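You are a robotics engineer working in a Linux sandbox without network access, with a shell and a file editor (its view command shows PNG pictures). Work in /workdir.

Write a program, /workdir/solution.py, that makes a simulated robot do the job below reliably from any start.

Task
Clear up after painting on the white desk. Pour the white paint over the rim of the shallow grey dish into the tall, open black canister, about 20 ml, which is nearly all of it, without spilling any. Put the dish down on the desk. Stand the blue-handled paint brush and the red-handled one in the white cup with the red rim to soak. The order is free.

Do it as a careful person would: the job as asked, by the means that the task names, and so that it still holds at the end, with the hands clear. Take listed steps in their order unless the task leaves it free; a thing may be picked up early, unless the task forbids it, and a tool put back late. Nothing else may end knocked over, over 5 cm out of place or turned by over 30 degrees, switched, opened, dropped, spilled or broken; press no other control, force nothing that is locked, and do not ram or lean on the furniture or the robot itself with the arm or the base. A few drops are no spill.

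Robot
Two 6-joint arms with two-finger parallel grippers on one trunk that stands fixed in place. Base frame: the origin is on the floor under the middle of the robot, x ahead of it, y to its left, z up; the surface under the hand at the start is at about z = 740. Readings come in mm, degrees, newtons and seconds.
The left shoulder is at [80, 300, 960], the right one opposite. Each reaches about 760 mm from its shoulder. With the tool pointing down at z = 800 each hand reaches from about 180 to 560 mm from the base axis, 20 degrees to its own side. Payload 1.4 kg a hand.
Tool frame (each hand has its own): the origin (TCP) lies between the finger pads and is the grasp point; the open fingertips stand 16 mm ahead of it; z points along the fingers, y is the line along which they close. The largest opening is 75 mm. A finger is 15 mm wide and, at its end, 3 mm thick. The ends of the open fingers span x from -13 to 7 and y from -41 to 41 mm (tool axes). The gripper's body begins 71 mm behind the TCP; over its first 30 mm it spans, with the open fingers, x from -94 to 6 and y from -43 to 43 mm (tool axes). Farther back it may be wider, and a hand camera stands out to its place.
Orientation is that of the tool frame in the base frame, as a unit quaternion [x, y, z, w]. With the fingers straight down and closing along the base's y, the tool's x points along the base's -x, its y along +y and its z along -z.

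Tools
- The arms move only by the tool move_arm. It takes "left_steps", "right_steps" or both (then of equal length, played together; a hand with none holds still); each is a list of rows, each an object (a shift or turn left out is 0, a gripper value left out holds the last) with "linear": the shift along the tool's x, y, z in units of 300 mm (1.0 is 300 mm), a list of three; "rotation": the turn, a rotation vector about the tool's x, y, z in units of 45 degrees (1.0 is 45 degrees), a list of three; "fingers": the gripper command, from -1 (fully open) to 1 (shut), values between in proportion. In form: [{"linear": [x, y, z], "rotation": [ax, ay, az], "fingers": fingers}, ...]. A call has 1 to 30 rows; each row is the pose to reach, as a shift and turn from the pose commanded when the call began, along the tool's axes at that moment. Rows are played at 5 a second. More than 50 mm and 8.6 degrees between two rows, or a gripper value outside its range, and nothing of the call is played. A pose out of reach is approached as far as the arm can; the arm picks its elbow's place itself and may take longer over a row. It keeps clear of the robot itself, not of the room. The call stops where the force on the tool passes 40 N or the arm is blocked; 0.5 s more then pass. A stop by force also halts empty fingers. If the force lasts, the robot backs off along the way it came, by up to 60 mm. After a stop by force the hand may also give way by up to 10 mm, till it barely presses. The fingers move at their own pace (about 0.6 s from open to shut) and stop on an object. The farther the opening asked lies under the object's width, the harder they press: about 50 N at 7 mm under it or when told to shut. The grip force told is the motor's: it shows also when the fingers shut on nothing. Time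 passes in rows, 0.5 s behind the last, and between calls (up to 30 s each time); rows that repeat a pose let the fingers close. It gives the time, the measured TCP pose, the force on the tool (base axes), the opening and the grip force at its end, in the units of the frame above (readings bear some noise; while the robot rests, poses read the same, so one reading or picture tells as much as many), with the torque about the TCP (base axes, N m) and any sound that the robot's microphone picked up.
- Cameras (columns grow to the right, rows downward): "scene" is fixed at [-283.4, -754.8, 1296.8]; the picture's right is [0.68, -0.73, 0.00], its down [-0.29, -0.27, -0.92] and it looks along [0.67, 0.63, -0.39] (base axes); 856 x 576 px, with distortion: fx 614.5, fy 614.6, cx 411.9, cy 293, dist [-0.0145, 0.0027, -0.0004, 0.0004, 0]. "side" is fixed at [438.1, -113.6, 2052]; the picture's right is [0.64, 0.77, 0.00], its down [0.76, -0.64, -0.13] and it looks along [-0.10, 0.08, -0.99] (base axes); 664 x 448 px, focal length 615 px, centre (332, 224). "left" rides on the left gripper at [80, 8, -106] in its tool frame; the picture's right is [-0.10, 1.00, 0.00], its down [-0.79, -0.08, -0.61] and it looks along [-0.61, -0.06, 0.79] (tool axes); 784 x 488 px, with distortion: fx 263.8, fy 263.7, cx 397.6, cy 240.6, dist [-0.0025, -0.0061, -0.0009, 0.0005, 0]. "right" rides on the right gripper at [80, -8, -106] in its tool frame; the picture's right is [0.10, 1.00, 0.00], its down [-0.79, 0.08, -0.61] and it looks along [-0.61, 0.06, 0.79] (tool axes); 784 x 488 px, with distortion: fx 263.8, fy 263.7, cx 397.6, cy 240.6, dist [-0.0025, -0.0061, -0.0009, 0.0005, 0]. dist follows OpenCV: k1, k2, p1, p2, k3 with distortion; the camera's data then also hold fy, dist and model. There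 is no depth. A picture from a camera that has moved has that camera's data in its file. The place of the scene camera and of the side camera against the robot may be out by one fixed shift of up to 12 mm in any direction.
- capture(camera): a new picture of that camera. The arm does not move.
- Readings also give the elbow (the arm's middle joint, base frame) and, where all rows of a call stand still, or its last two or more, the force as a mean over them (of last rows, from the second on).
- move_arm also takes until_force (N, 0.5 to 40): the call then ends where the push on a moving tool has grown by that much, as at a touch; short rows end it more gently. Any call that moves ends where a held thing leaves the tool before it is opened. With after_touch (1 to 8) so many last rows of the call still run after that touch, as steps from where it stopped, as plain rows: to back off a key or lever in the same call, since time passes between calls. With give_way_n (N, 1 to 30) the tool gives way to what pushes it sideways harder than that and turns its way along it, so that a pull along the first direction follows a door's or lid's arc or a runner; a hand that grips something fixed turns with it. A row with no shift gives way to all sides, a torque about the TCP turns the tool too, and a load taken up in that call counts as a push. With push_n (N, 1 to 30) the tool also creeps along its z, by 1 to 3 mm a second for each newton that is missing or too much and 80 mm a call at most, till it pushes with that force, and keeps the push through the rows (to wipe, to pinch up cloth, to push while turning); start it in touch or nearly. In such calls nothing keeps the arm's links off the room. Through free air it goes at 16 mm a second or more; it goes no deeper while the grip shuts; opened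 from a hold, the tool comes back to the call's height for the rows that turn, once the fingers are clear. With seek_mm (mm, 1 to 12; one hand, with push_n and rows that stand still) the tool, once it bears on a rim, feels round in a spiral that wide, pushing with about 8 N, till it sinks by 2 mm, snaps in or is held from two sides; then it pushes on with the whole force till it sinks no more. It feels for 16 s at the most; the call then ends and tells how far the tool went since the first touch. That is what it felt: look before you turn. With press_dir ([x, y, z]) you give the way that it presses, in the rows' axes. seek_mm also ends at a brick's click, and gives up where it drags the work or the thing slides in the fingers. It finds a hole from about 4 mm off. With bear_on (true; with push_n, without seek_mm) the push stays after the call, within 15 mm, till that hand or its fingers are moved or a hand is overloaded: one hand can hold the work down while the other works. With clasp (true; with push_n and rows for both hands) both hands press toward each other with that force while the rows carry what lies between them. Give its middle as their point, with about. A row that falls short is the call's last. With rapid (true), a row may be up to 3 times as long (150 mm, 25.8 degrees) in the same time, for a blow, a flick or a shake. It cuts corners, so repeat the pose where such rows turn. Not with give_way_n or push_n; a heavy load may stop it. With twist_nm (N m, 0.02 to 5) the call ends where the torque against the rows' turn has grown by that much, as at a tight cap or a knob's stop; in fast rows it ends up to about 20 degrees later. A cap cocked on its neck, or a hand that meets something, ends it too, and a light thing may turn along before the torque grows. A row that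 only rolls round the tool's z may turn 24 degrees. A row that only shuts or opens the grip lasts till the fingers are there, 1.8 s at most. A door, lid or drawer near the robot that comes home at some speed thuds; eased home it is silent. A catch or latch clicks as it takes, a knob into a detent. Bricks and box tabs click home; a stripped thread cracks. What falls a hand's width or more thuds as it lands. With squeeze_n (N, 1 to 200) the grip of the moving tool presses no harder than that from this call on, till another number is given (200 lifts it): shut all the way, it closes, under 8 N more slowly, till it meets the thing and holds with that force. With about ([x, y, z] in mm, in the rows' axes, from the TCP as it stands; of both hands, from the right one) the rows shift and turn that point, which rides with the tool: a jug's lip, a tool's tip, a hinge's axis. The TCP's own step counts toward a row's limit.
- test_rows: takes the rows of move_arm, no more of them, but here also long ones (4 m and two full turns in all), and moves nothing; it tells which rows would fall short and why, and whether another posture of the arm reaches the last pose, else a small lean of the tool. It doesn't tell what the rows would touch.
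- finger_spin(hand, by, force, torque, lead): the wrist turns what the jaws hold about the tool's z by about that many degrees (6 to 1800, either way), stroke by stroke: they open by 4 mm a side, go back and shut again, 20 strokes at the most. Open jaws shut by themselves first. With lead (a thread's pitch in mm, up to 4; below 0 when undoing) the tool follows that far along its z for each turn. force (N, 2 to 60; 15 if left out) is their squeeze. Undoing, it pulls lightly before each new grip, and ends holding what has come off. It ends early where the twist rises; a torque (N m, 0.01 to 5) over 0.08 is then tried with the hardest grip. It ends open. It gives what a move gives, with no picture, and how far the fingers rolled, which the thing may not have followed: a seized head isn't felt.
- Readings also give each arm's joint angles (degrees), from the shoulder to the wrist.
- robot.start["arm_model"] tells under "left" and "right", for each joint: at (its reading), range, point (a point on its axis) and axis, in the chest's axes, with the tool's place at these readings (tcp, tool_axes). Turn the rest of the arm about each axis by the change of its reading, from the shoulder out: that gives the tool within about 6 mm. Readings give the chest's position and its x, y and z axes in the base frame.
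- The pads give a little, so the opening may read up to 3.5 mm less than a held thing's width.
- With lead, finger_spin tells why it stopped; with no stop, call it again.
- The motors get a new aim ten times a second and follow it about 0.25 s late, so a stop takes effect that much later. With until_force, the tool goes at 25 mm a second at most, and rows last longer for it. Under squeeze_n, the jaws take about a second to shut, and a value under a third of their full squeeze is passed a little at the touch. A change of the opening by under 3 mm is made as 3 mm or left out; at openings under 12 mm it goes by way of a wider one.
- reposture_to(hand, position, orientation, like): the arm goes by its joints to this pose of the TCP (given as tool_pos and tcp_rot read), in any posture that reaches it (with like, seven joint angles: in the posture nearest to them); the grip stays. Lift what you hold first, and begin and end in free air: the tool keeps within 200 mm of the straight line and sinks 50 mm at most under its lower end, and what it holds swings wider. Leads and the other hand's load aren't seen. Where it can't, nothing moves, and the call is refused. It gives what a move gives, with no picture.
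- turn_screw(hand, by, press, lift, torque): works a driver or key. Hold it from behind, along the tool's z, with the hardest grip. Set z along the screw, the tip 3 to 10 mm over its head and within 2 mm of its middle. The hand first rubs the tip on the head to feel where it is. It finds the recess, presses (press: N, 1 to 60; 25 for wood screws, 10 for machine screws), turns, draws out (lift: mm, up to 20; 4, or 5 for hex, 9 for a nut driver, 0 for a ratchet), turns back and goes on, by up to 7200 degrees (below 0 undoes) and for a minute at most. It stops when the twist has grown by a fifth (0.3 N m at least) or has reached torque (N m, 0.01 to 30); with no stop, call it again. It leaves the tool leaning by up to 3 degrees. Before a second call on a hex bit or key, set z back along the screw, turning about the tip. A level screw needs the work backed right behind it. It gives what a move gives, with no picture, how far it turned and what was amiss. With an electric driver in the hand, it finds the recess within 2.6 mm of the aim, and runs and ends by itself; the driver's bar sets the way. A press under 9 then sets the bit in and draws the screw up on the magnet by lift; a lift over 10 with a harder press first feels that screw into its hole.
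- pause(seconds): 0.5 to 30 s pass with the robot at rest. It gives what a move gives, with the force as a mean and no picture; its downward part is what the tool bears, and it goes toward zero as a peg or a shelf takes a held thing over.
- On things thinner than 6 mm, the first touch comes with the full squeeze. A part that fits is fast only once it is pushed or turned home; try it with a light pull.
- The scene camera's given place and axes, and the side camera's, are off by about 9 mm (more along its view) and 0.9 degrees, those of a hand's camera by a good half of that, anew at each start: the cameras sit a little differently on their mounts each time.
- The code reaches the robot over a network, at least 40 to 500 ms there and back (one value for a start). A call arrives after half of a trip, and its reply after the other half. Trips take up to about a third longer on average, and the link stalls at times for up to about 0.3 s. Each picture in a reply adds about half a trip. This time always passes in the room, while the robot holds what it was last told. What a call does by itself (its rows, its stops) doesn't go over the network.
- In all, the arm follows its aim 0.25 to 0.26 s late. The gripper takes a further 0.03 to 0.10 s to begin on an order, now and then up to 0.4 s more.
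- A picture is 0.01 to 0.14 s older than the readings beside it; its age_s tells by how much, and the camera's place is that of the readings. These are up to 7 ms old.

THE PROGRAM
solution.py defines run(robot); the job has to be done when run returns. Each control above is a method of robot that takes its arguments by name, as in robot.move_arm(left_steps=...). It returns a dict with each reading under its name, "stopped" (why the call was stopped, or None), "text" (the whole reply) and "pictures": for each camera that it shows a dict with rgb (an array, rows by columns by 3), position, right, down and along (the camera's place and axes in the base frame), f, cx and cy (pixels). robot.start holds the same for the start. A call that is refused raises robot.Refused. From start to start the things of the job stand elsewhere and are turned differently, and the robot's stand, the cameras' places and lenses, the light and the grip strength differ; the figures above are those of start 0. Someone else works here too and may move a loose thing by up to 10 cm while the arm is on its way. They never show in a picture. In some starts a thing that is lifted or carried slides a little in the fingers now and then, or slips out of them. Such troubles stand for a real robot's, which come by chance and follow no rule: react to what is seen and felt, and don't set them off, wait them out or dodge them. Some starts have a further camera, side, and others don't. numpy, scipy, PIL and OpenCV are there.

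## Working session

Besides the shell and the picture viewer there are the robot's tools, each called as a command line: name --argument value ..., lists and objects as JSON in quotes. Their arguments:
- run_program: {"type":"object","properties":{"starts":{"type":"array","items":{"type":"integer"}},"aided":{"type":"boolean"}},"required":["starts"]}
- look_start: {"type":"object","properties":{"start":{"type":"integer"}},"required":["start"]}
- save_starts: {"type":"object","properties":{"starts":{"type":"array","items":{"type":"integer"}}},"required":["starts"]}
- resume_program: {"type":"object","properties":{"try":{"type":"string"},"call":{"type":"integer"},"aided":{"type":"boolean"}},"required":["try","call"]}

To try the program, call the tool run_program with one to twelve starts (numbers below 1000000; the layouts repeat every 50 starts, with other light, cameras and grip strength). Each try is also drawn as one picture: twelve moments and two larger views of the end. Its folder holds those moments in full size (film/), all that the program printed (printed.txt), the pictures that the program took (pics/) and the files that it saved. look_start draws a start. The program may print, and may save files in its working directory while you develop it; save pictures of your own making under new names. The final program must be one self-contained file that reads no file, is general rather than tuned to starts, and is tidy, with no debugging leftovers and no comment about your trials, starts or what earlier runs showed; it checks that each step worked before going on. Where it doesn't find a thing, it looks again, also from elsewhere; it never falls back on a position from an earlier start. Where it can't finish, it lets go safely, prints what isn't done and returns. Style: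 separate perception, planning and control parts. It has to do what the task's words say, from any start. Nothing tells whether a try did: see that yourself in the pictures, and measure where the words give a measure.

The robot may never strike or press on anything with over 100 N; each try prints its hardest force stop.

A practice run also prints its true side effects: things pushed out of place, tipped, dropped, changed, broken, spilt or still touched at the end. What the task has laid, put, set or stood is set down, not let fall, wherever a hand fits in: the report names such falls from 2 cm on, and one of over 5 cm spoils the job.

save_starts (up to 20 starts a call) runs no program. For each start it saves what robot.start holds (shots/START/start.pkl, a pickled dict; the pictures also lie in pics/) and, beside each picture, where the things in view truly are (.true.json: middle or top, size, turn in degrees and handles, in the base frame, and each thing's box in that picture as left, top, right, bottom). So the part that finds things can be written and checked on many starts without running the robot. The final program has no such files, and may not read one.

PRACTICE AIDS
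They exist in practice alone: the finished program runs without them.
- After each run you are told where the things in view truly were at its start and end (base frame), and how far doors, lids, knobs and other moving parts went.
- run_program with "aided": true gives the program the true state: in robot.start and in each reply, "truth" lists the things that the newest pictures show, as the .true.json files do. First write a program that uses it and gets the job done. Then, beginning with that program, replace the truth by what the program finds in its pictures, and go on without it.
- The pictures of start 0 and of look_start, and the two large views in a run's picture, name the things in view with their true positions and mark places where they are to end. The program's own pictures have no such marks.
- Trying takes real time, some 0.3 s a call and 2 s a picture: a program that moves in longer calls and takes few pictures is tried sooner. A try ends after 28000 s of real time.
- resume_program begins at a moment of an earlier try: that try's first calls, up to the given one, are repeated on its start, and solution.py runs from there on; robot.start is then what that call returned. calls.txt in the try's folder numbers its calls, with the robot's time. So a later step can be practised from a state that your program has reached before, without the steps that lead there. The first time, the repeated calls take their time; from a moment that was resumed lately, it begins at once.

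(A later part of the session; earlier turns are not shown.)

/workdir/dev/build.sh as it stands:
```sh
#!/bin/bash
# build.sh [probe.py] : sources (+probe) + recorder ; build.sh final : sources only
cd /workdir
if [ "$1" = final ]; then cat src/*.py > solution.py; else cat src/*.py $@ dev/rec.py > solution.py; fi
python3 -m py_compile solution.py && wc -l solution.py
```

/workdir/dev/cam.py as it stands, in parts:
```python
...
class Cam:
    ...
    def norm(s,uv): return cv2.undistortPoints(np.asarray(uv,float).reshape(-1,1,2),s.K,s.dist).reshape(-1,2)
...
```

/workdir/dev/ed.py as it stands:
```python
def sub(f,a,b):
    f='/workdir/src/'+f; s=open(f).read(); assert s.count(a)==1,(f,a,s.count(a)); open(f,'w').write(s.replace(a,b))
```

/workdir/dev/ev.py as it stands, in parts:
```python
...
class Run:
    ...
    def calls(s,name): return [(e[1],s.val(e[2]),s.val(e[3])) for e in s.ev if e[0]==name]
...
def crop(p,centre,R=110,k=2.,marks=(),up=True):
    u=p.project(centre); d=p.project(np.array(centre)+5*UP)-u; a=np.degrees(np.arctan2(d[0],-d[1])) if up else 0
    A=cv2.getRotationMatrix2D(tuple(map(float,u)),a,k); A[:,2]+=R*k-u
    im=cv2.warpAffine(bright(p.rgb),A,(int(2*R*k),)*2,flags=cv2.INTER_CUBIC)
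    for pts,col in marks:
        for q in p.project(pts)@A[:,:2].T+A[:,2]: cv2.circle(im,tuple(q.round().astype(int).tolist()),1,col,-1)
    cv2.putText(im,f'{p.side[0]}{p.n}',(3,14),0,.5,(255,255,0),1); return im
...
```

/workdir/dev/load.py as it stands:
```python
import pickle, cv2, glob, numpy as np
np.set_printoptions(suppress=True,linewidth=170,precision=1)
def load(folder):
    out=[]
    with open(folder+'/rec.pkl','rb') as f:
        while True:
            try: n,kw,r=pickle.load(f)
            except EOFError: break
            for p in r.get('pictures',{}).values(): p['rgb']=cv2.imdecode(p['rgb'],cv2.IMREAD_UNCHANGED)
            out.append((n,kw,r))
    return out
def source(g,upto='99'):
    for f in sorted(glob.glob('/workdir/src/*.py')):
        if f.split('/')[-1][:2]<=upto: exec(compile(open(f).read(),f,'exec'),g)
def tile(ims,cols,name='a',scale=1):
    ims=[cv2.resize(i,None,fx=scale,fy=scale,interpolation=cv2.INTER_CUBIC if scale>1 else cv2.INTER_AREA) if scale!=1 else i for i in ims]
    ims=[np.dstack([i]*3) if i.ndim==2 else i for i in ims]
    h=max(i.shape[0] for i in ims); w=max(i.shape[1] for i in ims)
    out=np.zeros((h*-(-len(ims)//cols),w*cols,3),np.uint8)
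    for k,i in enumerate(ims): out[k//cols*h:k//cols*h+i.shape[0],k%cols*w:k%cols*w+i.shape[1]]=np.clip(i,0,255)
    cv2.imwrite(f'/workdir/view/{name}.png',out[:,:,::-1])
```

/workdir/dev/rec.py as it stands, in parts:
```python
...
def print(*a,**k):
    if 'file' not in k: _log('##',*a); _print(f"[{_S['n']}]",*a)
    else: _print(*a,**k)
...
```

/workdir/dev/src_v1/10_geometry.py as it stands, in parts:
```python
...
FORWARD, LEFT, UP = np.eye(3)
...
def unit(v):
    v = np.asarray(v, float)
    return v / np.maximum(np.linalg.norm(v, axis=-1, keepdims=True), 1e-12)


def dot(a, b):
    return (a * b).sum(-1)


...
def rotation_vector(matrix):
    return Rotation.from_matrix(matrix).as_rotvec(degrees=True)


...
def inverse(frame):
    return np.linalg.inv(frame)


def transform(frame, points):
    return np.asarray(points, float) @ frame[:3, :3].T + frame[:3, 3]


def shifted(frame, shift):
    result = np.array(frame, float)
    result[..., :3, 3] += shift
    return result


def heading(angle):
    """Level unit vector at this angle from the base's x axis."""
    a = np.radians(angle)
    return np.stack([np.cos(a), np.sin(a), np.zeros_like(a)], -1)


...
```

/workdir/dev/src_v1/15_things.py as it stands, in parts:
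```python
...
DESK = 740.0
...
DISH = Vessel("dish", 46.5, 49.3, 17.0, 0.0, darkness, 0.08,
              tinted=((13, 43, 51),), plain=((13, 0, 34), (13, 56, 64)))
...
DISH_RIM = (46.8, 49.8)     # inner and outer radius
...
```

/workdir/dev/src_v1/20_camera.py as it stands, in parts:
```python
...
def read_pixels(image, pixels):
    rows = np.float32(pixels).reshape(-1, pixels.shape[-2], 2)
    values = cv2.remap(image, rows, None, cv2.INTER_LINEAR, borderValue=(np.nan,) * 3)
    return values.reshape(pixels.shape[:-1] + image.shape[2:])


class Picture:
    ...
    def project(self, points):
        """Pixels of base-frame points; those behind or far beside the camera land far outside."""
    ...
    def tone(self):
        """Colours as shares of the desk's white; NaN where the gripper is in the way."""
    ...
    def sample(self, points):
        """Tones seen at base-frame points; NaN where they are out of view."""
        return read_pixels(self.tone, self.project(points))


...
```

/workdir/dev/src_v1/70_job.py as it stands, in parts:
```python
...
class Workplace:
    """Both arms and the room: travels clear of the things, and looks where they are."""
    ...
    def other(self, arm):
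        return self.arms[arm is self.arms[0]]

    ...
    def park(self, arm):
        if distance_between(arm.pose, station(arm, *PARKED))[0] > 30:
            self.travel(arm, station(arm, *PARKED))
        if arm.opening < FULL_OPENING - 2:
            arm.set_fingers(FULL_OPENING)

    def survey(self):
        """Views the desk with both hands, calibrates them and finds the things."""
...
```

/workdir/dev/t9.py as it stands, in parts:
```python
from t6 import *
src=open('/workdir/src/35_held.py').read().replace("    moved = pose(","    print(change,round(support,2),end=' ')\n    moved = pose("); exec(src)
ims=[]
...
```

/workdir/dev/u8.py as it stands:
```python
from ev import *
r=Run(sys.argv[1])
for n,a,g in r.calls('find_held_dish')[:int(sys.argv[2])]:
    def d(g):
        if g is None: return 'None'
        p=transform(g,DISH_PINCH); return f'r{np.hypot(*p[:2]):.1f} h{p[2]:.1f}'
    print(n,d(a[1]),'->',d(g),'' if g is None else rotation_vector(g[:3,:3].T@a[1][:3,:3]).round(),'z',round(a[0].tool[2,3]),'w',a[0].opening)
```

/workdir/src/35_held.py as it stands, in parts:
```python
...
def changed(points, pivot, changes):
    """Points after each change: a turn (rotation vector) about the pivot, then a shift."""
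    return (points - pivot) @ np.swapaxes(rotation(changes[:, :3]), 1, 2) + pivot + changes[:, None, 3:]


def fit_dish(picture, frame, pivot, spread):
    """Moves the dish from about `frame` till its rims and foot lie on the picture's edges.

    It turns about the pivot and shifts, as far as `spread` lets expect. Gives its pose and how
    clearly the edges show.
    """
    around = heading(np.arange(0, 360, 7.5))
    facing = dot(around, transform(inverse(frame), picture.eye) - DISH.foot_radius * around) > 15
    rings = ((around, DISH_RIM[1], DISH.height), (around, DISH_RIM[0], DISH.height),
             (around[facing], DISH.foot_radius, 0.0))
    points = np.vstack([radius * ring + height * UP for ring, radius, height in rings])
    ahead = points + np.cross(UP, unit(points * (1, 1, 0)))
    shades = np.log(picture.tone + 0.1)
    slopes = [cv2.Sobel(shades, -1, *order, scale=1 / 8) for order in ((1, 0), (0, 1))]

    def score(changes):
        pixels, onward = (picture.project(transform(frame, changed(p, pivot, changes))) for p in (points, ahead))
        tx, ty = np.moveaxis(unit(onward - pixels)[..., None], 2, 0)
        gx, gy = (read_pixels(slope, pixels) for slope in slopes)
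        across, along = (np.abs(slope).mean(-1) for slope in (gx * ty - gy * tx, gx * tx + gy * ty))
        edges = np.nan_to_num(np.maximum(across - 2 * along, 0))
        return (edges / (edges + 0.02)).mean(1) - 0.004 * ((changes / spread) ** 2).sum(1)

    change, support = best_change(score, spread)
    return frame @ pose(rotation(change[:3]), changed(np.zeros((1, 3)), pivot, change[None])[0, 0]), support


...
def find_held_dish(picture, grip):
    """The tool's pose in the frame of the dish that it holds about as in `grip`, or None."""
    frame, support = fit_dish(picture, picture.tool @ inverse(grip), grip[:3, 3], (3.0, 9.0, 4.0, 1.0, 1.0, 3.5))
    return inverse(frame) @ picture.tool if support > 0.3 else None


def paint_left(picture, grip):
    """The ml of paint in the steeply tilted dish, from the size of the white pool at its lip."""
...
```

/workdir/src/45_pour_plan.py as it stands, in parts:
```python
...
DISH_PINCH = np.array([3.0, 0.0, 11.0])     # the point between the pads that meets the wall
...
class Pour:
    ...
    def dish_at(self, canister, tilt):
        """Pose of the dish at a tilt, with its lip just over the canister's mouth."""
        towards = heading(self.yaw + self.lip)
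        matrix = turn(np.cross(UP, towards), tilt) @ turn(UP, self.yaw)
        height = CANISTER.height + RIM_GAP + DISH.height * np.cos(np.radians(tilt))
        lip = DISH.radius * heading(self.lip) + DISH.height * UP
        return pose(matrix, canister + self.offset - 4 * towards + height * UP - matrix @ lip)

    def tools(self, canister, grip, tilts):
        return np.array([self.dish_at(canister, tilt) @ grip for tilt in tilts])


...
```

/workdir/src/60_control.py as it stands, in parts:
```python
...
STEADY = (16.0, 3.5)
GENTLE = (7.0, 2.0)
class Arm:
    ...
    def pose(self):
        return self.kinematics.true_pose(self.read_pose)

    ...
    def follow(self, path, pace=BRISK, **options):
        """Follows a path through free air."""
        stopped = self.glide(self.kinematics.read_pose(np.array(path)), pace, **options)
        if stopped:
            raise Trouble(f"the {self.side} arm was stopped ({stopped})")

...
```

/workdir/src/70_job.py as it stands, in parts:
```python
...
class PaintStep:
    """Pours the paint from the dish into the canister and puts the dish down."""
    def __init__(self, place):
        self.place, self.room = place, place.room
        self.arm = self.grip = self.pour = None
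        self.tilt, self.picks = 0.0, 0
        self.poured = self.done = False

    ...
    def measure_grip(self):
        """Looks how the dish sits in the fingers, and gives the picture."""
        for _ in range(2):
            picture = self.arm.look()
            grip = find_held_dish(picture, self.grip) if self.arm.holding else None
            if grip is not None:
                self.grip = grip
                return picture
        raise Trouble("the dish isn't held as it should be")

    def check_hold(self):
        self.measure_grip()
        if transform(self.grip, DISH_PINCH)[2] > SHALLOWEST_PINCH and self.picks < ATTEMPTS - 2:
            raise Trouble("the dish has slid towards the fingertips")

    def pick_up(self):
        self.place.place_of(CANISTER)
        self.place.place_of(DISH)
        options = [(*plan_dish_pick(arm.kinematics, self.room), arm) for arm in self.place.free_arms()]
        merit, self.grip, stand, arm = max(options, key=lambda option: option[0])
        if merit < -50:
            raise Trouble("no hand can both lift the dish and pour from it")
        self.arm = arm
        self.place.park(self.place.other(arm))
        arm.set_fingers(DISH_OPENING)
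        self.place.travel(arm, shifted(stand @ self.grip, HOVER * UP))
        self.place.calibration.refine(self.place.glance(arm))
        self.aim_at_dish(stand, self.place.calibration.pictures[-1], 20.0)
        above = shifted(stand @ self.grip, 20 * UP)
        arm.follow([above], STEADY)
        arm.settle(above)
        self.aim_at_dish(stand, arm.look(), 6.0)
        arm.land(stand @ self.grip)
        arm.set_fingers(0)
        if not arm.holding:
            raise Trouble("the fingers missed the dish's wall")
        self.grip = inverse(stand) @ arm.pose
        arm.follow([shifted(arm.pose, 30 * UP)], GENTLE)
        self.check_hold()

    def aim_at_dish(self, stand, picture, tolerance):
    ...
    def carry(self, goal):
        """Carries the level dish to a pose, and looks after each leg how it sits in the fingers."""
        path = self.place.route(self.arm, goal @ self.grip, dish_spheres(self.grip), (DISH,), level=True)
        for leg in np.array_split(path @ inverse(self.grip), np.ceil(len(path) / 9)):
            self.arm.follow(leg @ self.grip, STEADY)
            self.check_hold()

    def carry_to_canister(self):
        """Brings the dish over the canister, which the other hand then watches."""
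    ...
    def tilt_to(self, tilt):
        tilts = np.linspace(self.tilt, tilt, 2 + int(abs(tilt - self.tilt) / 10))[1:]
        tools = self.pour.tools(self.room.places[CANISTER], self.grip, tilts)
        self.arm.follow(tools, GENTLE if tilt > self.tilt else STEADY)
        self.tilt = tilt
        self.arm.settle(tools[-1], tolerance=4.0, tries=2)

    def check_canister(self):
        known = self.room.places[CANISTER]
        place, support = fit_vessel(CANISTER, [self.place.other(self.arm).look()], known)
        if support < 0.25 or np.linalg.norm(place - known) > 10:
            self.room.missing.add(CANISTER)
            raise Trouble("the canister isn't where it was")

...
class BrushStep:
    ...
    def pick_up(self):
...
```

```bash
cd /workdir/dev; cat u9.py; for s in 0 2 8 11; do echo == $s; python3 u8.py 019_start$s 20; done; cat ../runs/019_start1/log.txt | cut -c1-170 | tail -32
```

```text
from ev import *
r=Run(sys.argv[1]); C=r.calls('find_held_dish'); ims=[]
for n,a,g in C:
    fr=a[0].tool@inverse(g); tilt=np.degrees(np.arccos(fr[2,2]))
    if tilt>14:
        im=crop(a[0],transform(fr,[0,0,10.]),R=130,k=1.45); cv2.putText(im,f'{tilt:.0f}',(60,14),0,.5,(255,255,0),1); ims.append(im)
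tile(ims[:8],4)
== 0
51 r46.5 h9.0 -> r46.3 h9.3 [-6. -2. -6.] z 776 w 2.4
53 r46.3 h9.3 -> r46.6 h10.2 [-2. -0. -2.] z 863 w 2.4
55 r46.6 h10.2 -> r47.0 h9.3 [ 0. -0.  2.] z 943 w 2.4
57 r47.0 h9.3 -> r47.0 h10.7 [ 0. -0. -0.] z 943 w 2.4
59 r47.0 h10.7 -> r47.8 h11.2 [-0. -0. -0.] z 940 w 2.4
64 r47.8 h11.2 -> r46.7 h9.8 [-0. -0.  1.] z 949 w 2.4
66 r46.7 h9.8 -> r47.0 h10.0 [-0. -0. -1.] z 950 w 2.4
70 r47.0 h10.0 -> r46.2 h9.5 [1. 1. 2.] z 952 w 2.4
72 r46.2 h9.5 -> r46.4 h10.1 [1. 0. 0.] z 952 w 2.4
77 r46.4 h10.1 -> r47.1 h10.5 [-1. -1. -0.] z 968 w 2.4
79 r47.1 h10.5 -> r47.6 h10.9 [-0.  0. -0.] z 974 w 2.4
81 r47.6 h10.9 -> r47.1 h12.4 [-2.  3.  0.] z 936 w 1.7
83 r47.1 h12.4 -> r47.0 h12.2 [1. 1. 0.] z 840 w 1.7
87 r47.0 h12.2 -> r47.3 h11.9 [ 0. -0. -0.] z 911 w 1.7
== 2
51 r46.6 h5.5 -> r47.0 h6.9 [-4. -0. -3.] z 776 w 4.0
53 r47.0 h6.9 -> r46.4 h9.4 [-6.  5. -1.] z 881 w 4.0
55 r46.4 h9.4 -> r47.6 h6.5 [ 5. -5.  2.] z 952 w 4.0
57 r47.6 h6.5 -> r47.6 h7.7 [ 0.  0. -1.] z 950 w 4.0
59 r47.6 h7.7 -> r47.7 h7.1 [-0. -0.  1.] z 927 w 4.0
64 r47.7 h7.1 -> r47.6 h7.4 [-0. -0. -0.] z 943 w 4.0
66 r47.6 h7.4 -> r47.2 h7.1 [-0.  0.  0.] z 943 w 4.0
70 r47.2 h7.1 -> r47.2 h7.1 [ 0.  0. -0.] z 951 w 4.0
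72 r47.2 h7.1 -> r47.0 h7.3 [0. 0. 0.] z 951 w 4.0
76 r47.0 h7.3 -> r46.7 h6.7 [-1. -1. -0.] z 961 w 3.9
78 r46.7 h6.7 -> r47.0 h7.0 [ 0. -0.  0.] z 962 w 3.9
80 r47.0 h7.0 -> r47.0 h7.1 [-0.  0.  0.] z 940 w 3.9
82 r47.0 h7.1 -> r46.5 h9.2 [-6.  4. -1.] z 831 w 3.9
86 r46.5 h9.2 -> r47.3 h7.2 [ 7. -4.  3.] z 910 w 3.9
== 8
49 r45.7 h6.7 -> r46.0 h6.4 [ 3. -0.  2.] z 775 w 2.7
51 r46.0 h6.4 -> r45.7 h6.2 [ 1. -0.  0.] z 862 w 2.7
53 r45.7 h6.2 -> r46.1 h6.7 [-1.  0. -0.] z 948 w 2.7
55 r46.1 h6.7 -> r45.7 h6.6 [1. 0. 0.] z 949 w 2.7
57 r45.7 h6.6 -> r45.3 h5.5 [-2. -0. -1.] z 918 w 2.7
63 r45.3 h5.5 -> r45.5 h6.3 [ 1. -0.  0.] z 942 w 2.7
65 r45.5 h6.3 -> r45.8 h6.4 [-0.  0. -1.] z 942 w 2.7
69 r45.8 h6.4 -> r45.7 h6.1 [ 0. -0. -1.] z 963 w 2.7
71 r45.7 h6.1 -> r45.7 h6.2 [-0.  0. -0.] z 963 w 2.7
75 r45.7 h6.2 -> r45.6 h6.6 [-1.  0.  0.] z 921 w 2.7
77 r45.6 h6.6 -> r46.1 h6.3 [-0.  0. -1.] z 928 w 2.7
79 r46.1 h6.3 -> r45.9 h6.3 [ 1. -0.  1.] z 834 w 2.7
83 r45.9 h6.3 -> r45.6 h6.4 [0. 0. 1.] z 908 w 2.3
== 11
51 r45.9 h6.1 -> r45.3 h5.8 [-6. -1. -3.] z 776 w 2.5
53 r45.3 h5.8 -> r46.2 h10.8 [-2. -3.  1.] z 868 w 1.8
55 r46.2 h10.8 -> r46.7 h11.4 [-1. -0. -1.] z 955 w 1.8
57 r46.7 h11.4 -> r46.7 h11.4 [ 0. -0. -1.] z 957 w 1.8
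59 r46.7 h11.4 -> r46.6 h11.0 [-1. -0. -0.] z 929 w 1.8
64 r46.6 h11.0 -> r46.2 h10.2 [0. 0. 1.] z 946 w 1.8
66 r46.2 h10.2 -> r46.2 h10.1 [-0. -0.  0.] z 946 w 1.8
69 r46.2 h10.1 -> r46.2 h10.7 [ 0.  0. -1.] z 951 w 1.8
71 r46.2 h10.7 -> r46.2 h10.5 [ 1. -0.  1.] z 952 w 1.8
75 r46.2 h10.5 -> r45.5 h9.6 [ 0. -0.  2.] z 966 w 1.8
77 r45.5 h9.6 -> r46.0 h10.8 [2. 1. 1.] z 969 w 1.8
79 r46.0 h10.8 -> r46.6 h11.3 [-1. -1. -2.] z 937 w 1.8
81 r46.6 h11.3 -> r47.1 h11.8 [-0.  0. -1.] z 835 w 1.8
85 r47.1 h11.8 -> r47.6 h11.7 [-0. -1. -0.] z 908 w 1.6
[36 58s] calibrate -> 3431 (3.3s)
[36 58s] find_clutter a(1840, 3) -> a(50, 4) 
[36 58s] find_vessel dish [P4,P6,P8,P10] -> [420.   16.5 740. ] (1.4s)
[36 58s] find_vessel canister [P4,P6,P8,P10] -> [602.8 230.8 740. ] (1.9s)
[36 58s] find_vessel cup [P4,P6,P8,P10] -> [590.9  91.7 740. ] (1.2s)
[36 58s] find_vessel lid [P4,P6,P8,P10] -> [428.6 272.3 740. ] (1.1s)
[36 58s] find_brush blueness [P4,P6,P8,P10] -> B([ 454.3 -310.   743.7] [   2. -100.   -0.]) (1.1s)
[36 58s] find_brush redness [P4,P6,P8,P10] -> B([ 534.1 -329.   743.7] [   3. -100.   -0.]) (1.1s)
[36 58s] plan_dish_pick -> [38.00,T([-2.9 48.3 20.5] [ -2. 150.  -7.]),T([420.   16.5 740. ] [  0.   0. -38.])] (1.5s)
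[36 58s] plan_dish_pick -> [-296.43,T([ -5.8 -48.2  19.3] [  2. 134.   6.]),T([420.   16.5 740. ] [ 0.  0. 41.])] 
[37 74s] fingers left 20.0 -> 20.1 0.0 at [ 348.1  342.3 1021.7] lead [1.7 0.3 0.4]
[41 80s] find_vessel lid [P41] -> None 
[41 80s] calibrate -> 3557 
[41 80s] find_standing_dish P41 [420.   16.5 740. ] -> [422.7  16.7 741.2] 
[46 87s] find_standing_dish P46 [422.7  16.7 740. ] -> [424.   16.6 740.9] 
[52 96s] fingers left 0 -> 2.4 56.0 at [454.   51.2 758.7] lead [ -6.    8.6 -11.9]
[54 99s] find_held_dish P54 T([ 2.2 45.8 17.8] [ -2. 149.  -8.]) -> T([ 1.7 46.8 16.6] [  1. 149. -15.]) 
[56 103s] find_held_dish P56 T([ 1.7 46.8 16.6] [  1. 149. -15.]) -> T([ 1.  47.9 17. ] [  1. 148. -15.]) 
[58 107s] find_held_dish P58 T([ 1.  47.9 17. ] [  1. 148. -15.]) -> T([ 1.5 48.5 17.6] [  3. 148. -16.]) 
[60 110s] find_held_dish P60 T([ 1.5 48.5 17.6] [  3. 148. -16.]) -> T([ 2.5 49.  18. ] [  6. 150. -17.]) 
[62 114s] find_held_dish P62 T([ 2.5 49.  18. ] [  6. 150. -17.]) -> T([ 2.  50.3 20.6] [ 12. 146. -24.]) 
[64 118s] find_held_dish P64 T([ 2.  50.3 20.6] [ 12. 146. -24.]) -> T([ 2.1 51.2 21.9] [ 13. 143. -26.]) 
[66 123s] find_vessel canister [P66] -> [602.9 230.6 740. ] 
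[69 127s] find_held_dish P69 T([ 2.1 51.2 21.9] [ 13. 143. -26.]) -> T([ 2.9 52.6 23.2] [ 13. 141. -26.]) 
[71 131s] find_held_dish P71 T([ 2.9 52.6 23.2] [ 13. 141. -26.]) -> T([ 2.3 54.1 24. ] [ 14. 140. -26.]) 
[74 135s] find_held_dish P74 T([ 2.3 54.1 24. ] [ 14. 140. -26.]) -> T([ 2.5 53.7 25. ] [ 12. 140. -21.]) 
[76 140s] find_held_dish P76 T([ 2.5 53.7 25. ] [ 12. 140. -21.]) -> T([ 2.8 54.1 25.1] [ 12. 140. -20.]) 
[80 149s] find_held_dish P80 T([ 2.8 54.1 25.1] [ 12. 140. -20.]) -> T([ 2.  54.2 24.5] [ 16. 141. -25.]) 
```

```bash
cd /workdir/dev; cat > v1.py <<'E'
from ev import *
r=Run(sys.argv[1]); C=r.calls('find_held_dish'); ims=[]
sel=[int(x) for x in sys.argv[2].split(',')]
for n,a,g in C:
    if n in sel:
        fr=a[0].tool@inverse(g); ar=heading(np.arange(0,360,10.))
        marks=[(transform(fr,DISH_RIM[1]*ar+17*UP),(255,0,0)),(transform(fr,DISH.foot_radius*ar),(0,255,0))]
        im=crop(a[0],transform(a[0].tool,[0,-30,15.]),R=150,k=1.6,marks=marks,up=False); ims.append(im)
tile(ims[:8],3)
E
rm -f ../view/*.png; python3 v1.py 019_start1 54,58,62,69,71,76; ls ../view
```

```text
a.png
```

View /workdir/view/a.png

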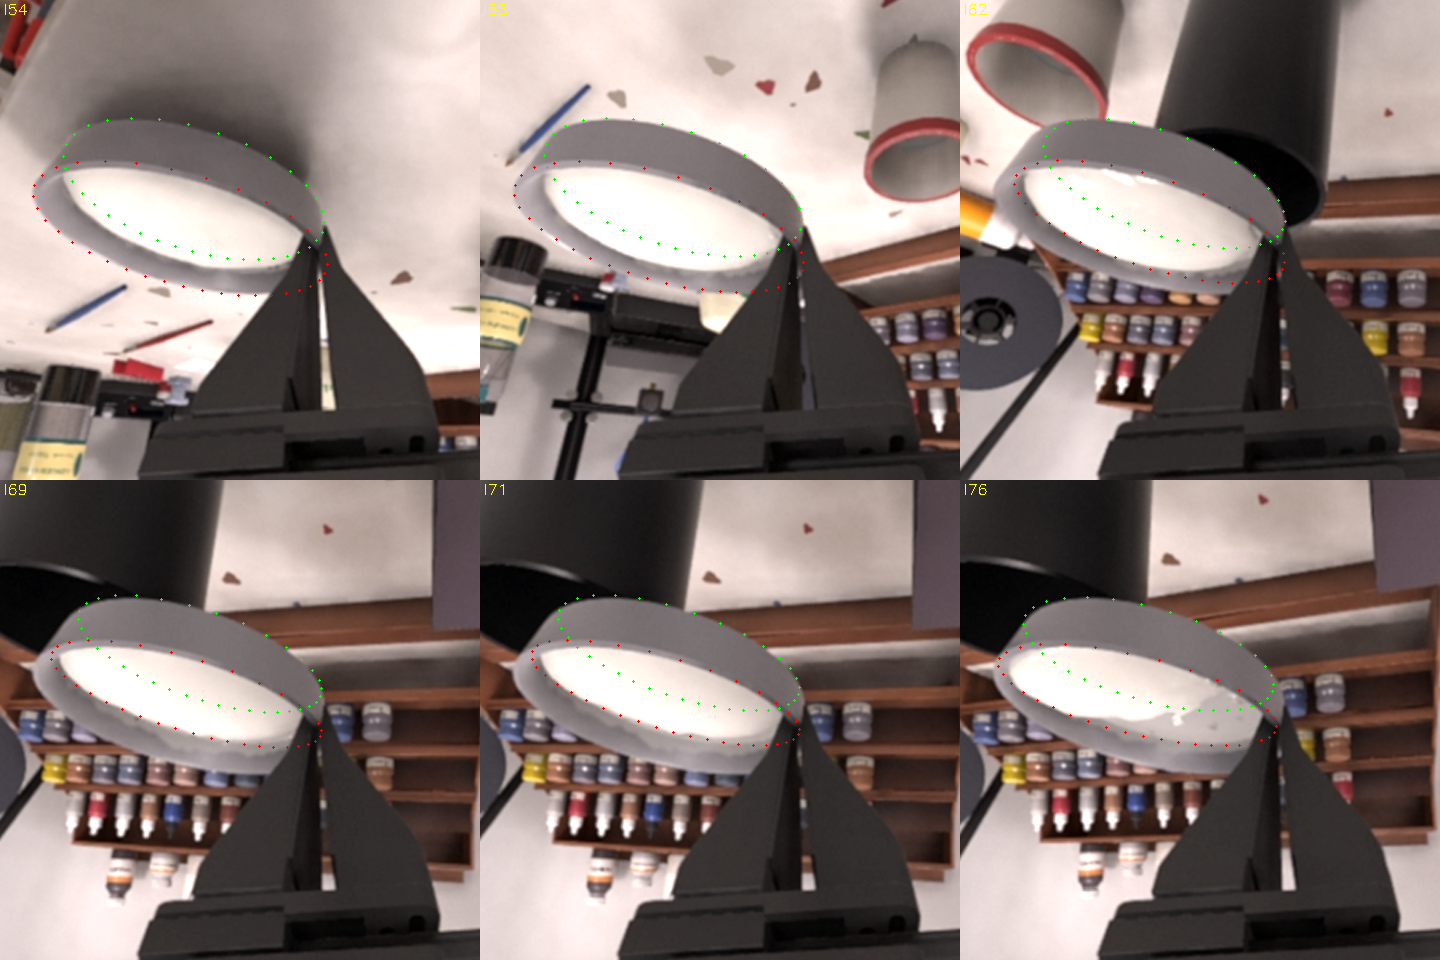

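```bash
cd /workdir/dev; sed -n 1,110p ../src/20_camera.py; cat load.py | head -40
```

```text
# ======================================================================================
# Perception: pictures and self-calibration
# ======================================================================================

def mount_error(errors):
    return pose(rotation(errors[6:9]), errors[9:12])


def level_grid(area, step, height):
    """Points of a level grid over an area ([[x, y], [x, y]]), indexed by x, then y."""
    xs, ys = (np.arange(low, high + step / 2, step) for low, high in np.transpose(area))
    return np.stack(np.broadcast_arrays(xs[:, None], ys[None, :], height), -1)


def read_pixels(image, pixels):
    rows = np.float32(pixels).reshape(-1, pixels.shape[-2], 2)
    values = cv2.remap(image, rows, None, cv2.INTER_LINEAR, borderValue=(np.nan,) * 3)
    return values.reshape(pixels.shape[:-1] + image.shape[2:])


class Picture:
    """A picture of a hand camera. Its poses follow the arm's current calibration."""

    def __init__(self, data, kinematics, mount, opening):
        self.rgb = data["rgb"]
        self.kinematics, self.mount, self.opening = kinematics, mount, opening
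        self.read_tool = self.stated_pose(data) @ inverse(mount)
        self.matrix = np.array([[data["f"], 0, data["cx"]],
                                [0, data.get("fy", data["f"]), data["cy"]], [0, 0, 1.0]])
        self.distortion = np.array(data.get("dist", np.zeros(5)), float)
        self.refresh()

    @staticmethod
    def stated_pose(data):
        axes = np.array([data["right"], data["down"], data["along"]], float).T
        return pose(Rotation.from_matrix(axes).as_matrix(), data["position"])

    def refresh(self):
        self.tool = self.kinematics.true_pose(self.read_tool)
        self.camera = self.tool @ self.mount @ mount_error(self.kinematics.errors)
        self.eye = self.camera[:3, 3]
        for name in ("hidden", "tone"):
            self.__dict__.pop(name, None)

    def normalised(self, pixels):
        """Rays through pixels in the camera's axes, with z = 1."""
        pixels = np.asarray(pixels, float).reshape(-1, 1, 2)
        flat = cv2.undistortPoints(pixels, self.matrix, self.distortion).reshape(-1, 2)
        return np.column_stack([flat, np.ones(len(flat))])

    def project(self, points):
        """Pixels of base-frame points; those behind or far beside the camera land far outside."""
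        local = (np.asarray(points, float) - self.eye) @ self.camera[:3, :3]
        depth = np.maximum(local[..., 2], 1.0)
        x, y = local[..., 0] / depth, local[..., 1] / depth
        k1, k2, p1, p2, k3 = self.distortion
        r2 = np.minimum(x * x + y * y, 4.0)
        gain = 1 + r2 * (k1 + r2 * (k2 + r2 * k3))
        bent = np.stack([x * gain + 2 * p1 * x * y + p2 * (r2 + 2 * x * x),
                         y * gain + 2 * p2 * x * y + p1 * (r2 + 2 * y * y)], -1)
        pixels = bent * np.diag(self.matrix)[:2] + self.matrix[:2, 2]
        return np.where(((local[..., 2] > 1) & (r2 < 4))[..., None], pixels, -1000.0)

    @cached_property
    def hidden(self):
        """Mask of the pixels that the camera's own gripper covers."""
        mask = np.zeros(self.rgb.shape[:2], np.uint8)
        for part in gripper_parts(self.opening):
            pixels = self.project(transform(self.tool, part))
            cv2.fillConvexPoly(mask, cv2.convexHull(np.int32(pixels[pixels[:, 0] > -999])), 1)
        return cv2.dilate(mask, np.ones((5, 5), np.uint8)) > 0

    @cached_property
    def tone(self):
        """Colours as shares of the desk's white; NaN where the gripper is in the way."""
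        colours = cv2.GaussianBlur(self.rgb.astype(np.float32), (0, 0), 0.6)
        colours[self.hidden] = np.nan
        desk = read_pixels(colours, self.project(level_grid(WORK_AREA, 10.0, DESK))).reshape(-1, 3)
        if np.isfinite(desk[:, 0]).sum() < 50:
            desk = colours[::4, ::4].reshape(-1, 3)
        desk = desk[np.isfinite(desk[:, 0])]
        low, high = np.percentile(desk.sum(1), (65, 92))
        return colours / np.median(desk[(desk.sum(1) >= low) & (desk.sum(1) <= high)], axis=0)

    def sample(self, points):
        """Tones seen at base-frame points; NaN where they are out of view."""
        return read_pixels(self.tone, self.project(points))


def find_features(picture):
    """Rays and descriptors of a picture's keypoints, apart from those near the gripper."""
    grey = cv2.cvtColor(picture.rgb, cv2.COLOR_RGB2GRAY)
    grey = np.clip(grey * (200.0 / np.percentile(grey, 95)), 0, 255).astype(np.uint8)
    detector = cv2.SIFT_create(nfeatures=1500, contrastThreshold=0.02, enable_precise_upscale=True)
    points, descriptors = detector.detectAndCompute(
        grey, cv2.erode(np.uint8(~picture.hidden), np.ones((15, 15), np.uint8)))
    if len(points) < 2:
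        return np.zeros((2, 3)), np.zeros((2, 128), np.float32)
    return picture.normalised([p.pt for p in points]), np.sqrt(descriptors / descriptors.sum(1, keepdims=True))


def match_features(first, second, most=70):
    """Pairs of rays to the keypoints that two pictures share."""
    likeness = first[1] @ second[1].T
    best = likeness.argmax(1)
    gaps = np.maximum(1 + np.partition(-likeness, 1, axis=1)[:, :2], 0)
    sure = np.flatnonzero((gaps[:, 0] < 0.62 * gaps[:, 1]) & (likeness.argmax(0)[best] == np.arange(len(best))))
    if len(sure) > most:
        sure = sure[np.linspace(0, len(sure) - 1, most).astype(int)]
    return np.column_stack([first[0][sure], second[0][best[sure]]])
import pickle, cv2, glob, numpy as np
np.set_printoptions(suppress=True,linewidth=170,precision=1)
def load(folder):
    out=[]
    with open(folder+'/rec.pkl','rb') as f:
        while True:
            try: n,kw,r=pickle.load(f)
            except EOFError: break
            for p in r.get('pictures',{}).values(): p['rgb']=cv2.imdecode(p['rgb'],cv2.IMREAD_UNCHANGED)
            out.append((n,kw,r))
    return out
def source(g,upto='99'):
    for f in sorted(glob.glob('/workdir/src/*.py')):
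        if f.split('/')[-1][:2]<=upto: exec(compile(open(f).read(),f,'exec'),g)
def tile(ims,cols,name='a',scale=1):
    ims=[cv2.resize(i,None,fx=scale,fy=scale,interpolation=cv2.INTER_CUBIC if scale>1 else cv2.INTER_AREA) if scale!=1 else i for i in ims]
    ims=[np.dstack([i]*3) if i.ndim==2 else i for i in ims]
    h=max(i.shape[0] for i in ims); w=max(i.shape[1] for i in ims)
    out=np.zeros((h*-(-len(ims)//cols),w*cols,3),np.uint8)
    for k,i in enumerate(ims): out[k//cols*h:k//cols*h+i.shape[0],k%cols*w:k%cols*w+i.shape[1]]=np.clip(i,0,255)
    cv2.imwrite(f'/workdir/view/{name}.png',out[:,:,::-1])
```

```bash
cd /workdir/dev; cat > v2.py <<'E'
from ev import *
for f in sorted(glob.glob('/workdir/runs/01[5-9]*')):
    r=Run(f.split('/')[-1]); C=r.calls('find_held_dish')
    if not C or C[0][2] is None: continue
    n,a,g=C[0]; p=a[0]; fr=p.tool@inverse(g); ar=heading(np.arange(0,360,7.5))
    facing=dot(ar,transform(inverse(fr),p.eye)-46.5*ar)
    def s(pts): 
        v=p.sample(transform(fr,pts)).mean(-1); return np.nanpercentile(v,[10,50,90]).round(2)
    np.set_printoptions(precision=2)
    print(f.split('/')[-1].ljust(12),'out',s(48*ar[facing>15]+8*UP),'in',s(46.3*ar[facing<-15]+14*UP),'rim',s(48.3*ar+17*UP),'paint',s(25*ar+8*UP))
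E
python3 v2.py
```

```text
015_start10  out [0.42 0.44 0.47] in [0.61 0.63 0.65] rim [0.47 0.65 0.89] paint [0.8  0.99 1.12]
015_start12  out [0.38 0.43 0.6 ] in [0.49 0.58 0.61] rim [0.65 0.69 0.76] paint [1.11 1.14 1.16]
015_start18  out [0.35 0.42 0.64] in [0.36 0.42 0.45] rim [0.47 0.62 0.83] paint [0.35 0.38 0.42]
015_start49  out [0.37 0.43 0.52] in [0.57 0.6  0.7 ] rim [0.59 0.71 0.89] paint [0.39 0.48 1.04]
016_start49  out [0.36 0.41 0.54] in [0.55 0.59 0.67] rim [0.59 0.7  0.8 ] paint [0.39 0.48 0.98]
016_start99  out [0.39 0.46 0.58] in [0.58 0.62 0.76] rim [0.5  0.72 0.86] paint [0.42 0.51 0.76]
017_start49  out [0.35 0.4  0.55] in [0.57 0.6  0.64] rim [0.54 0.72 0.82] paint [0.97 1.08 1.14]
018_start12  out [0.38 0.41 0.54] in [0.5  0.58 0.61] rim [0.64 0.69 0.77] paint [1.08 1.13 1.15]
018_start49  out [0.36 0.42 0.54] in [0.59 0.6  0.69] rim [0.59 0.74 0.83] paint [0.39 0.61 1.09]
019_start0   out [0.28 0.35 0.51] in [0.62 0.64 0.67] rim [0.39 0.75 0.89] paint [0.8  1.11 1.16]
019_start1   out [0.42 0.43 0.49] in [0.65 0.67 0.69] rim [0.52 0.73 0.95] paint [0.93 1.08 1.17]
019_start11  out [0.37 0.39 0.54] in [0.56 0.62 0.73] rim [0.48 0.67 0.83] paint [0.9  1.02 1.13]
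019_start13  out [0.45 0.52 0.59] in [0.58 0.61 0.64] rim [0.7  0.78 0.86] paint [1.09 1.18 1.21]
019_start15  out [0.35 0.35 0.51] in [0.57 0.6  0.66] rim [0.51 0.66 0.81] paint [0.91 1.02 1.12]
019_start2   out [0.39 0.41 0.5 ] in [0.62 0.64 0.69] rim [0.47 0.72 0.93] paint [0.93 1.07 1.16]
019_start8   out [0.42 0.48 0.64] in [0.61 0.64 0.66] rim [0.62 0.77 0.9 ] paint [1.09 1.17 1.21]
019_start9   out [0.4  0.41 0.45] in [0.63 0.66 0.68] rim [0.59 0.73 0.87] paint [0.96 1.05 1.1 ]
```

```bash
cd /workdir/dev; cat ed.py; python3 - <<'E'
from ed import sub
sub('35_held.py','''    It turns about the pivot and shifts, as far as `spread` lets expect. Gives its pose and how
    clearly the edges show.
    """
    around = heading(np.arange(0, 360, 7.5))
    facing = dot(around, transform(inverse(frame), picture.eye) - DISH.foot_radius * around) > 15
    rings = ((around, DISH_RIM[1], DISH.height), (around, DISH_RIM[0], DISH.height),
             (around[facing], DISH.foot_radius, 0.0))
    points = np.vstack([radius * ring + height * UP for ring, radius, height in rings])
    ahead = points + np.cross(UP, unit(points * (1, 1, 0)))
    shades = np.log(picture.tone + 0.1)
    slopes = [cv2.Sobel(shades, -1, *order, scale=1 / 8) for order in ((1, 0), (0, 1))]

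    def score(changes):
        pixels, onward = (picture.project(transform(frame, changed(p, pivot, changes))) for p in (points, ahead))
''','''    It turns about the pivot and shifts, as far as `spread` lets expect, and its grey wall must not
    come to lie on anything white. Gives its pose and how clearly the edges show.
    """
    around = heading(np.arange(0, 360, 7.5))
    facing = dot(around, transform(inverse(frame), picture.eye) - DISH.foot_radius * around)
    rings = ((around, DISH_RIM[1], DISH.height), (around, DISH_RIM[0], DISH.height),
             (around[facing > 15], DISH.foot_radius, 0.0))
    points = np.vstack([radius * ring + height * UP for ring, radius, height in rings])
    ahead = points + np.cross(UP, unit(points * (1, 1, 0)))
    wall = DISH_RIM[0] * around[facing < -30] + (DISH.height - 2) * UP
    shades = np.log(picture.tone + 0.1)
    slopes = [cv2.Sobel(shades, -1, *order, scale=1 / 8) for order in ((1, 0), (0, 1))]
    whiteness = np.clip((picture.tone.min(-1) - 0.75) / 0.2, 0, 1)

    def score(changes):
        pixels, onward, greys = (picture.project(transform(frame, changed(marks, pivot, changes)))
                                 for marks in (points, ahead, wall))
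''')
sub('35_held.py','''        return (edges / (edges + 0.02)).mean(1) - 0.004 * ((changes / spread) ** 2).sum(1)
''','''        white = np.nan_to_num(read_pixels(whiteness, greys)).mean(1)
        return (edges / (edges + 0.02)).mean(1) - 0.25 * white - 0.004 * ((changes / spread) ** 2).sum(1)
''')
E
cat > v3.py <<'E'
from ev import *
def d(g):
    if g is None: return 'None'
    p=transform(g,DISH_PINCH); return f'{np.hypot(*p[:2]):.0f}/{p[2]:.0f}'
for pat in sys.argv[1:]:
  for f in sorted(glob.glob(f'/workdir/runs/{pat}')):
    r=Run(f.split('/')[-1]); C=r.calls('find_held_dish'); out=[];anchor=None;last=None
    for n,a,g in C:
        p=a[0]
        fresh=last is None or not np.allclose(a[1],last)
        start=a[1] if fresh or anchor is None else anchor
        fr,sup=fit_dish(p,p.tool@inverse(start),start[:3,3],(3.0, 9.0, 4.0, 1.0, 1.0, 3.5))
        h=inverse(fr)@p.tool
        if fresh: anchor=h; out.append('|')
        last=g if g is not None else a[1]
        out.append(f'{d(h)}:{np.linalg.norm(rotation_vector(anchor[:3,:3].T@h[:3,:3])):.0f}°{sup*100:.0f}')
    print(f.split('/')[-1],' '.join(out))
E
time python3 v3.py '019*'
```

```text
def sub(f,a,b):
    f='/workdir/src/'+f; s=open(f).read(); assert s.count(a)==1,(f,a,s.count(a)); open(f,'w').write(s.replace(a,b))
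019_start0 | 46/10:0°48 47/10:1°45 46/9:1°48 47/11:1°52 48/11:2°51 46/9:2°48 47/10:2°48 46/10:1°51 47/10:1°50 47/10:2°47 47/11:2°50 46/11:4°49 47/12:4°51 47/12:4°47
019_start1 | 45/5:0°47 45/5:1°49 45/6:1°47 46/7:3°51 46/7:1°47 45/6:1°51 45/5:1°48 46/5:1°48 46/6:1°46 46/5:1°45 45/5:1°48
019_start11 | 45/6:0°48 46/11:3°49 46/10:4°49 46/11:3°55 46/11:3°51 45/9:5°51 45/8:5°51 46/10:4°51 46/11:3°52 45/10:4°53 47/12:3°48 46/10:3°49 47/11:3°45 45/10:3°47
019_start13 | 46/6:0°51 47/7:1°53 46/6:2°57 46/7:3°53 47/7:3°53 46/6:3°52 47/7:3°51 47/7:3°52 47/8:4°53 46/9:7°56 46/9:7°48 46/9:7°42
019_start15 | 47/7:0°49 47/7:1°48 48/7:2°50 46/7:2°51 47/6:4°50 48/8:2°49 47/8:2°48 47/7:3°46 48/7:3°46 47/7:2°54 47/7:2°50 47/6:3°56 47/7:2°54 47/8:1°43
019_start2 | 47/7:0°50 47/7:1°46 47/7:1°57 47/7:2°52 47/7:2°55 47/7:2°50 47/7:2°51 47/7:2°50 47/7:2°50 46/7:2°51 47/7:3°52 47/7:3°48 47/7:3°44 47/7:3°46
019_start8 | 46/7:0°52 46/6:2°56 46/6:1°54 46/7:2°56 47/7:3°61 46/7:1°57 45/6:2°56 46/6:2°56 45/6:2°57 47/7:2°57 46/7:2°54 46/7:3°58 46/7:3°46
019_start9 | 46/6:0°50 47/6:3°48 47/7:2°54 46/7:1°48 46/6:1°48 46/6:3°47 46/5:3°48 46/6:2°47 47/6:2°46 47/8:0°48
real	0m48.059s
user	0m45.887s
sys	0m2.969s
```

```bash
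cd /workdir/dev; python3 - <<'E'
from ed import sub
sub('70_job.py','self.arm = self.grip = self.pour = None','self.arm = self.grip = self.first_grip = self.pour = None')
sub('70_job.py','find_held_dish(picture, self.grip) if','find_held_dish(picture, self.first_grip) if')
sub('70_job.py','''        self.grip = inverse(stand) @ arm.pose
        arm.follow([shifted(arm.pose, 30 * UP)], GENTLE)
        self.check_hold()
''','''        self.grip = self.first_grip = inverse(stand) @ arm.pose
        arm.follow([shifted(arm.pose, 30 * UP)], GENTLE)
        self.check_hold()
        self.first_grip = self.grip
''')
E
cat > v4.py <<'E'
from ev import *
for f in sorted(glob.glob('/workdir/runs/01[59]*')):
    r=Run(f.split('/')[-1]); out=[]
    for n,a,g in r.calls('find_standing_dish')[:4]:
        guess=a[1]
        for _ in range(2):
            fr,sup=fit_dish(a[0],pose(position=(*guess[:2],DESK)),np.zeros(3),(0.4,0.4,0.01,6.,6.,1.5)); guess=fr[:3,3]
        out.append(f'{sup:.2f} {None if g is None else (guess-g).round(1)}')
    print(f.split('/')[-1],' | '.join(out))
E
python3 v4.py
cat > p10.py <<'E'


def run(robot):
    place = Workplace(robot); place.survey(); room=place.room
    step = PaintStep(place); step.pick_up(); step.carry_to_canister(); arm=step.arm
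    T = (44, 50, 56)[int(robot.start['left_tool_pos'][0]*10) % 3]
    out=[]
    for tilt in [t for t in (10,20,28,36,44,50,56) if t<=T]:
        step.tilt_to(tilt); p=step.measure_grip(); step.check_canister()
        if tilt>=36: out.append((tilt, round(np.degrees(np.arccos((p.tool@inverse(step.grip))[2,2]))), round(paint_left(p,step.grip),1)))
    robot.pause(seconds=3); p=step.measure_grip(); out.append(round(paint_left(p,step.grip),1))
    print(out)
    step.tilt_to(0); place.park(place.other(arm))
    spot = room.places[DISH] + 30*heading(step.pour.yaw+step.pour.lip) - 100*UP
    step.carry(step.pour.dish_at(spot, 0))
    arm.follow(step.pour.tools(spot, step.grip, np.arange(10, 81, 10)), STEADY); robot.pause(seconds=12); step.measure_grip()
E
cd ..; dev/build.sh dev/p10.py
```

```text
015_start10 0.61 [0. 0. 0.] | 0.57 [0. 0. 0.] | 0.66 [0. 0. 0.]
015_start12 0.67 [0. 0. 0.] | 0.63 [0. 0. 0.] | 0.65 [0. 0. 0.]
015_start18 0.72 [0. 0. 0.] | 0.70 [0. 0. 0.] | 0.73 [0. 0. 0.] | 0.69 [0. 0. 0.]
015_start49 0.69 [0. 0. 0.] | 0.70 [-0.1  0.1 -0. ] | 0.64 [0. 0. 0.] | 0.71 [ 0.3 -0.5 -0.4]
019_start0 0.63 [0. 0. 0.] | 0.57 [0. 0. 0.]
019_start1 0.65 [0. 0. 0.] | 0.58 [0. 0. 0.]
019_start11 0.64 [0. 0. 0.] | 0.61 [-0.  0.  0.]
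019_start13 0.66 [-0.1  0.   0. ] | 0.59 [0. 0. 0.]
019_start15 0.66 [0. 0. 0.] | 0.59 [0. 0. 0.]
019_start2 0.59 [0. 0. 0.] | 0.59 [0. 0. 0.]
019_start8 0.65 [-0.  0. -0.] | 0.62 [0. 0. 0.]
019_start9 0.65 [0. 0. 0.] | 0.62 [0. 0. 0.]
1905 solution.py
```

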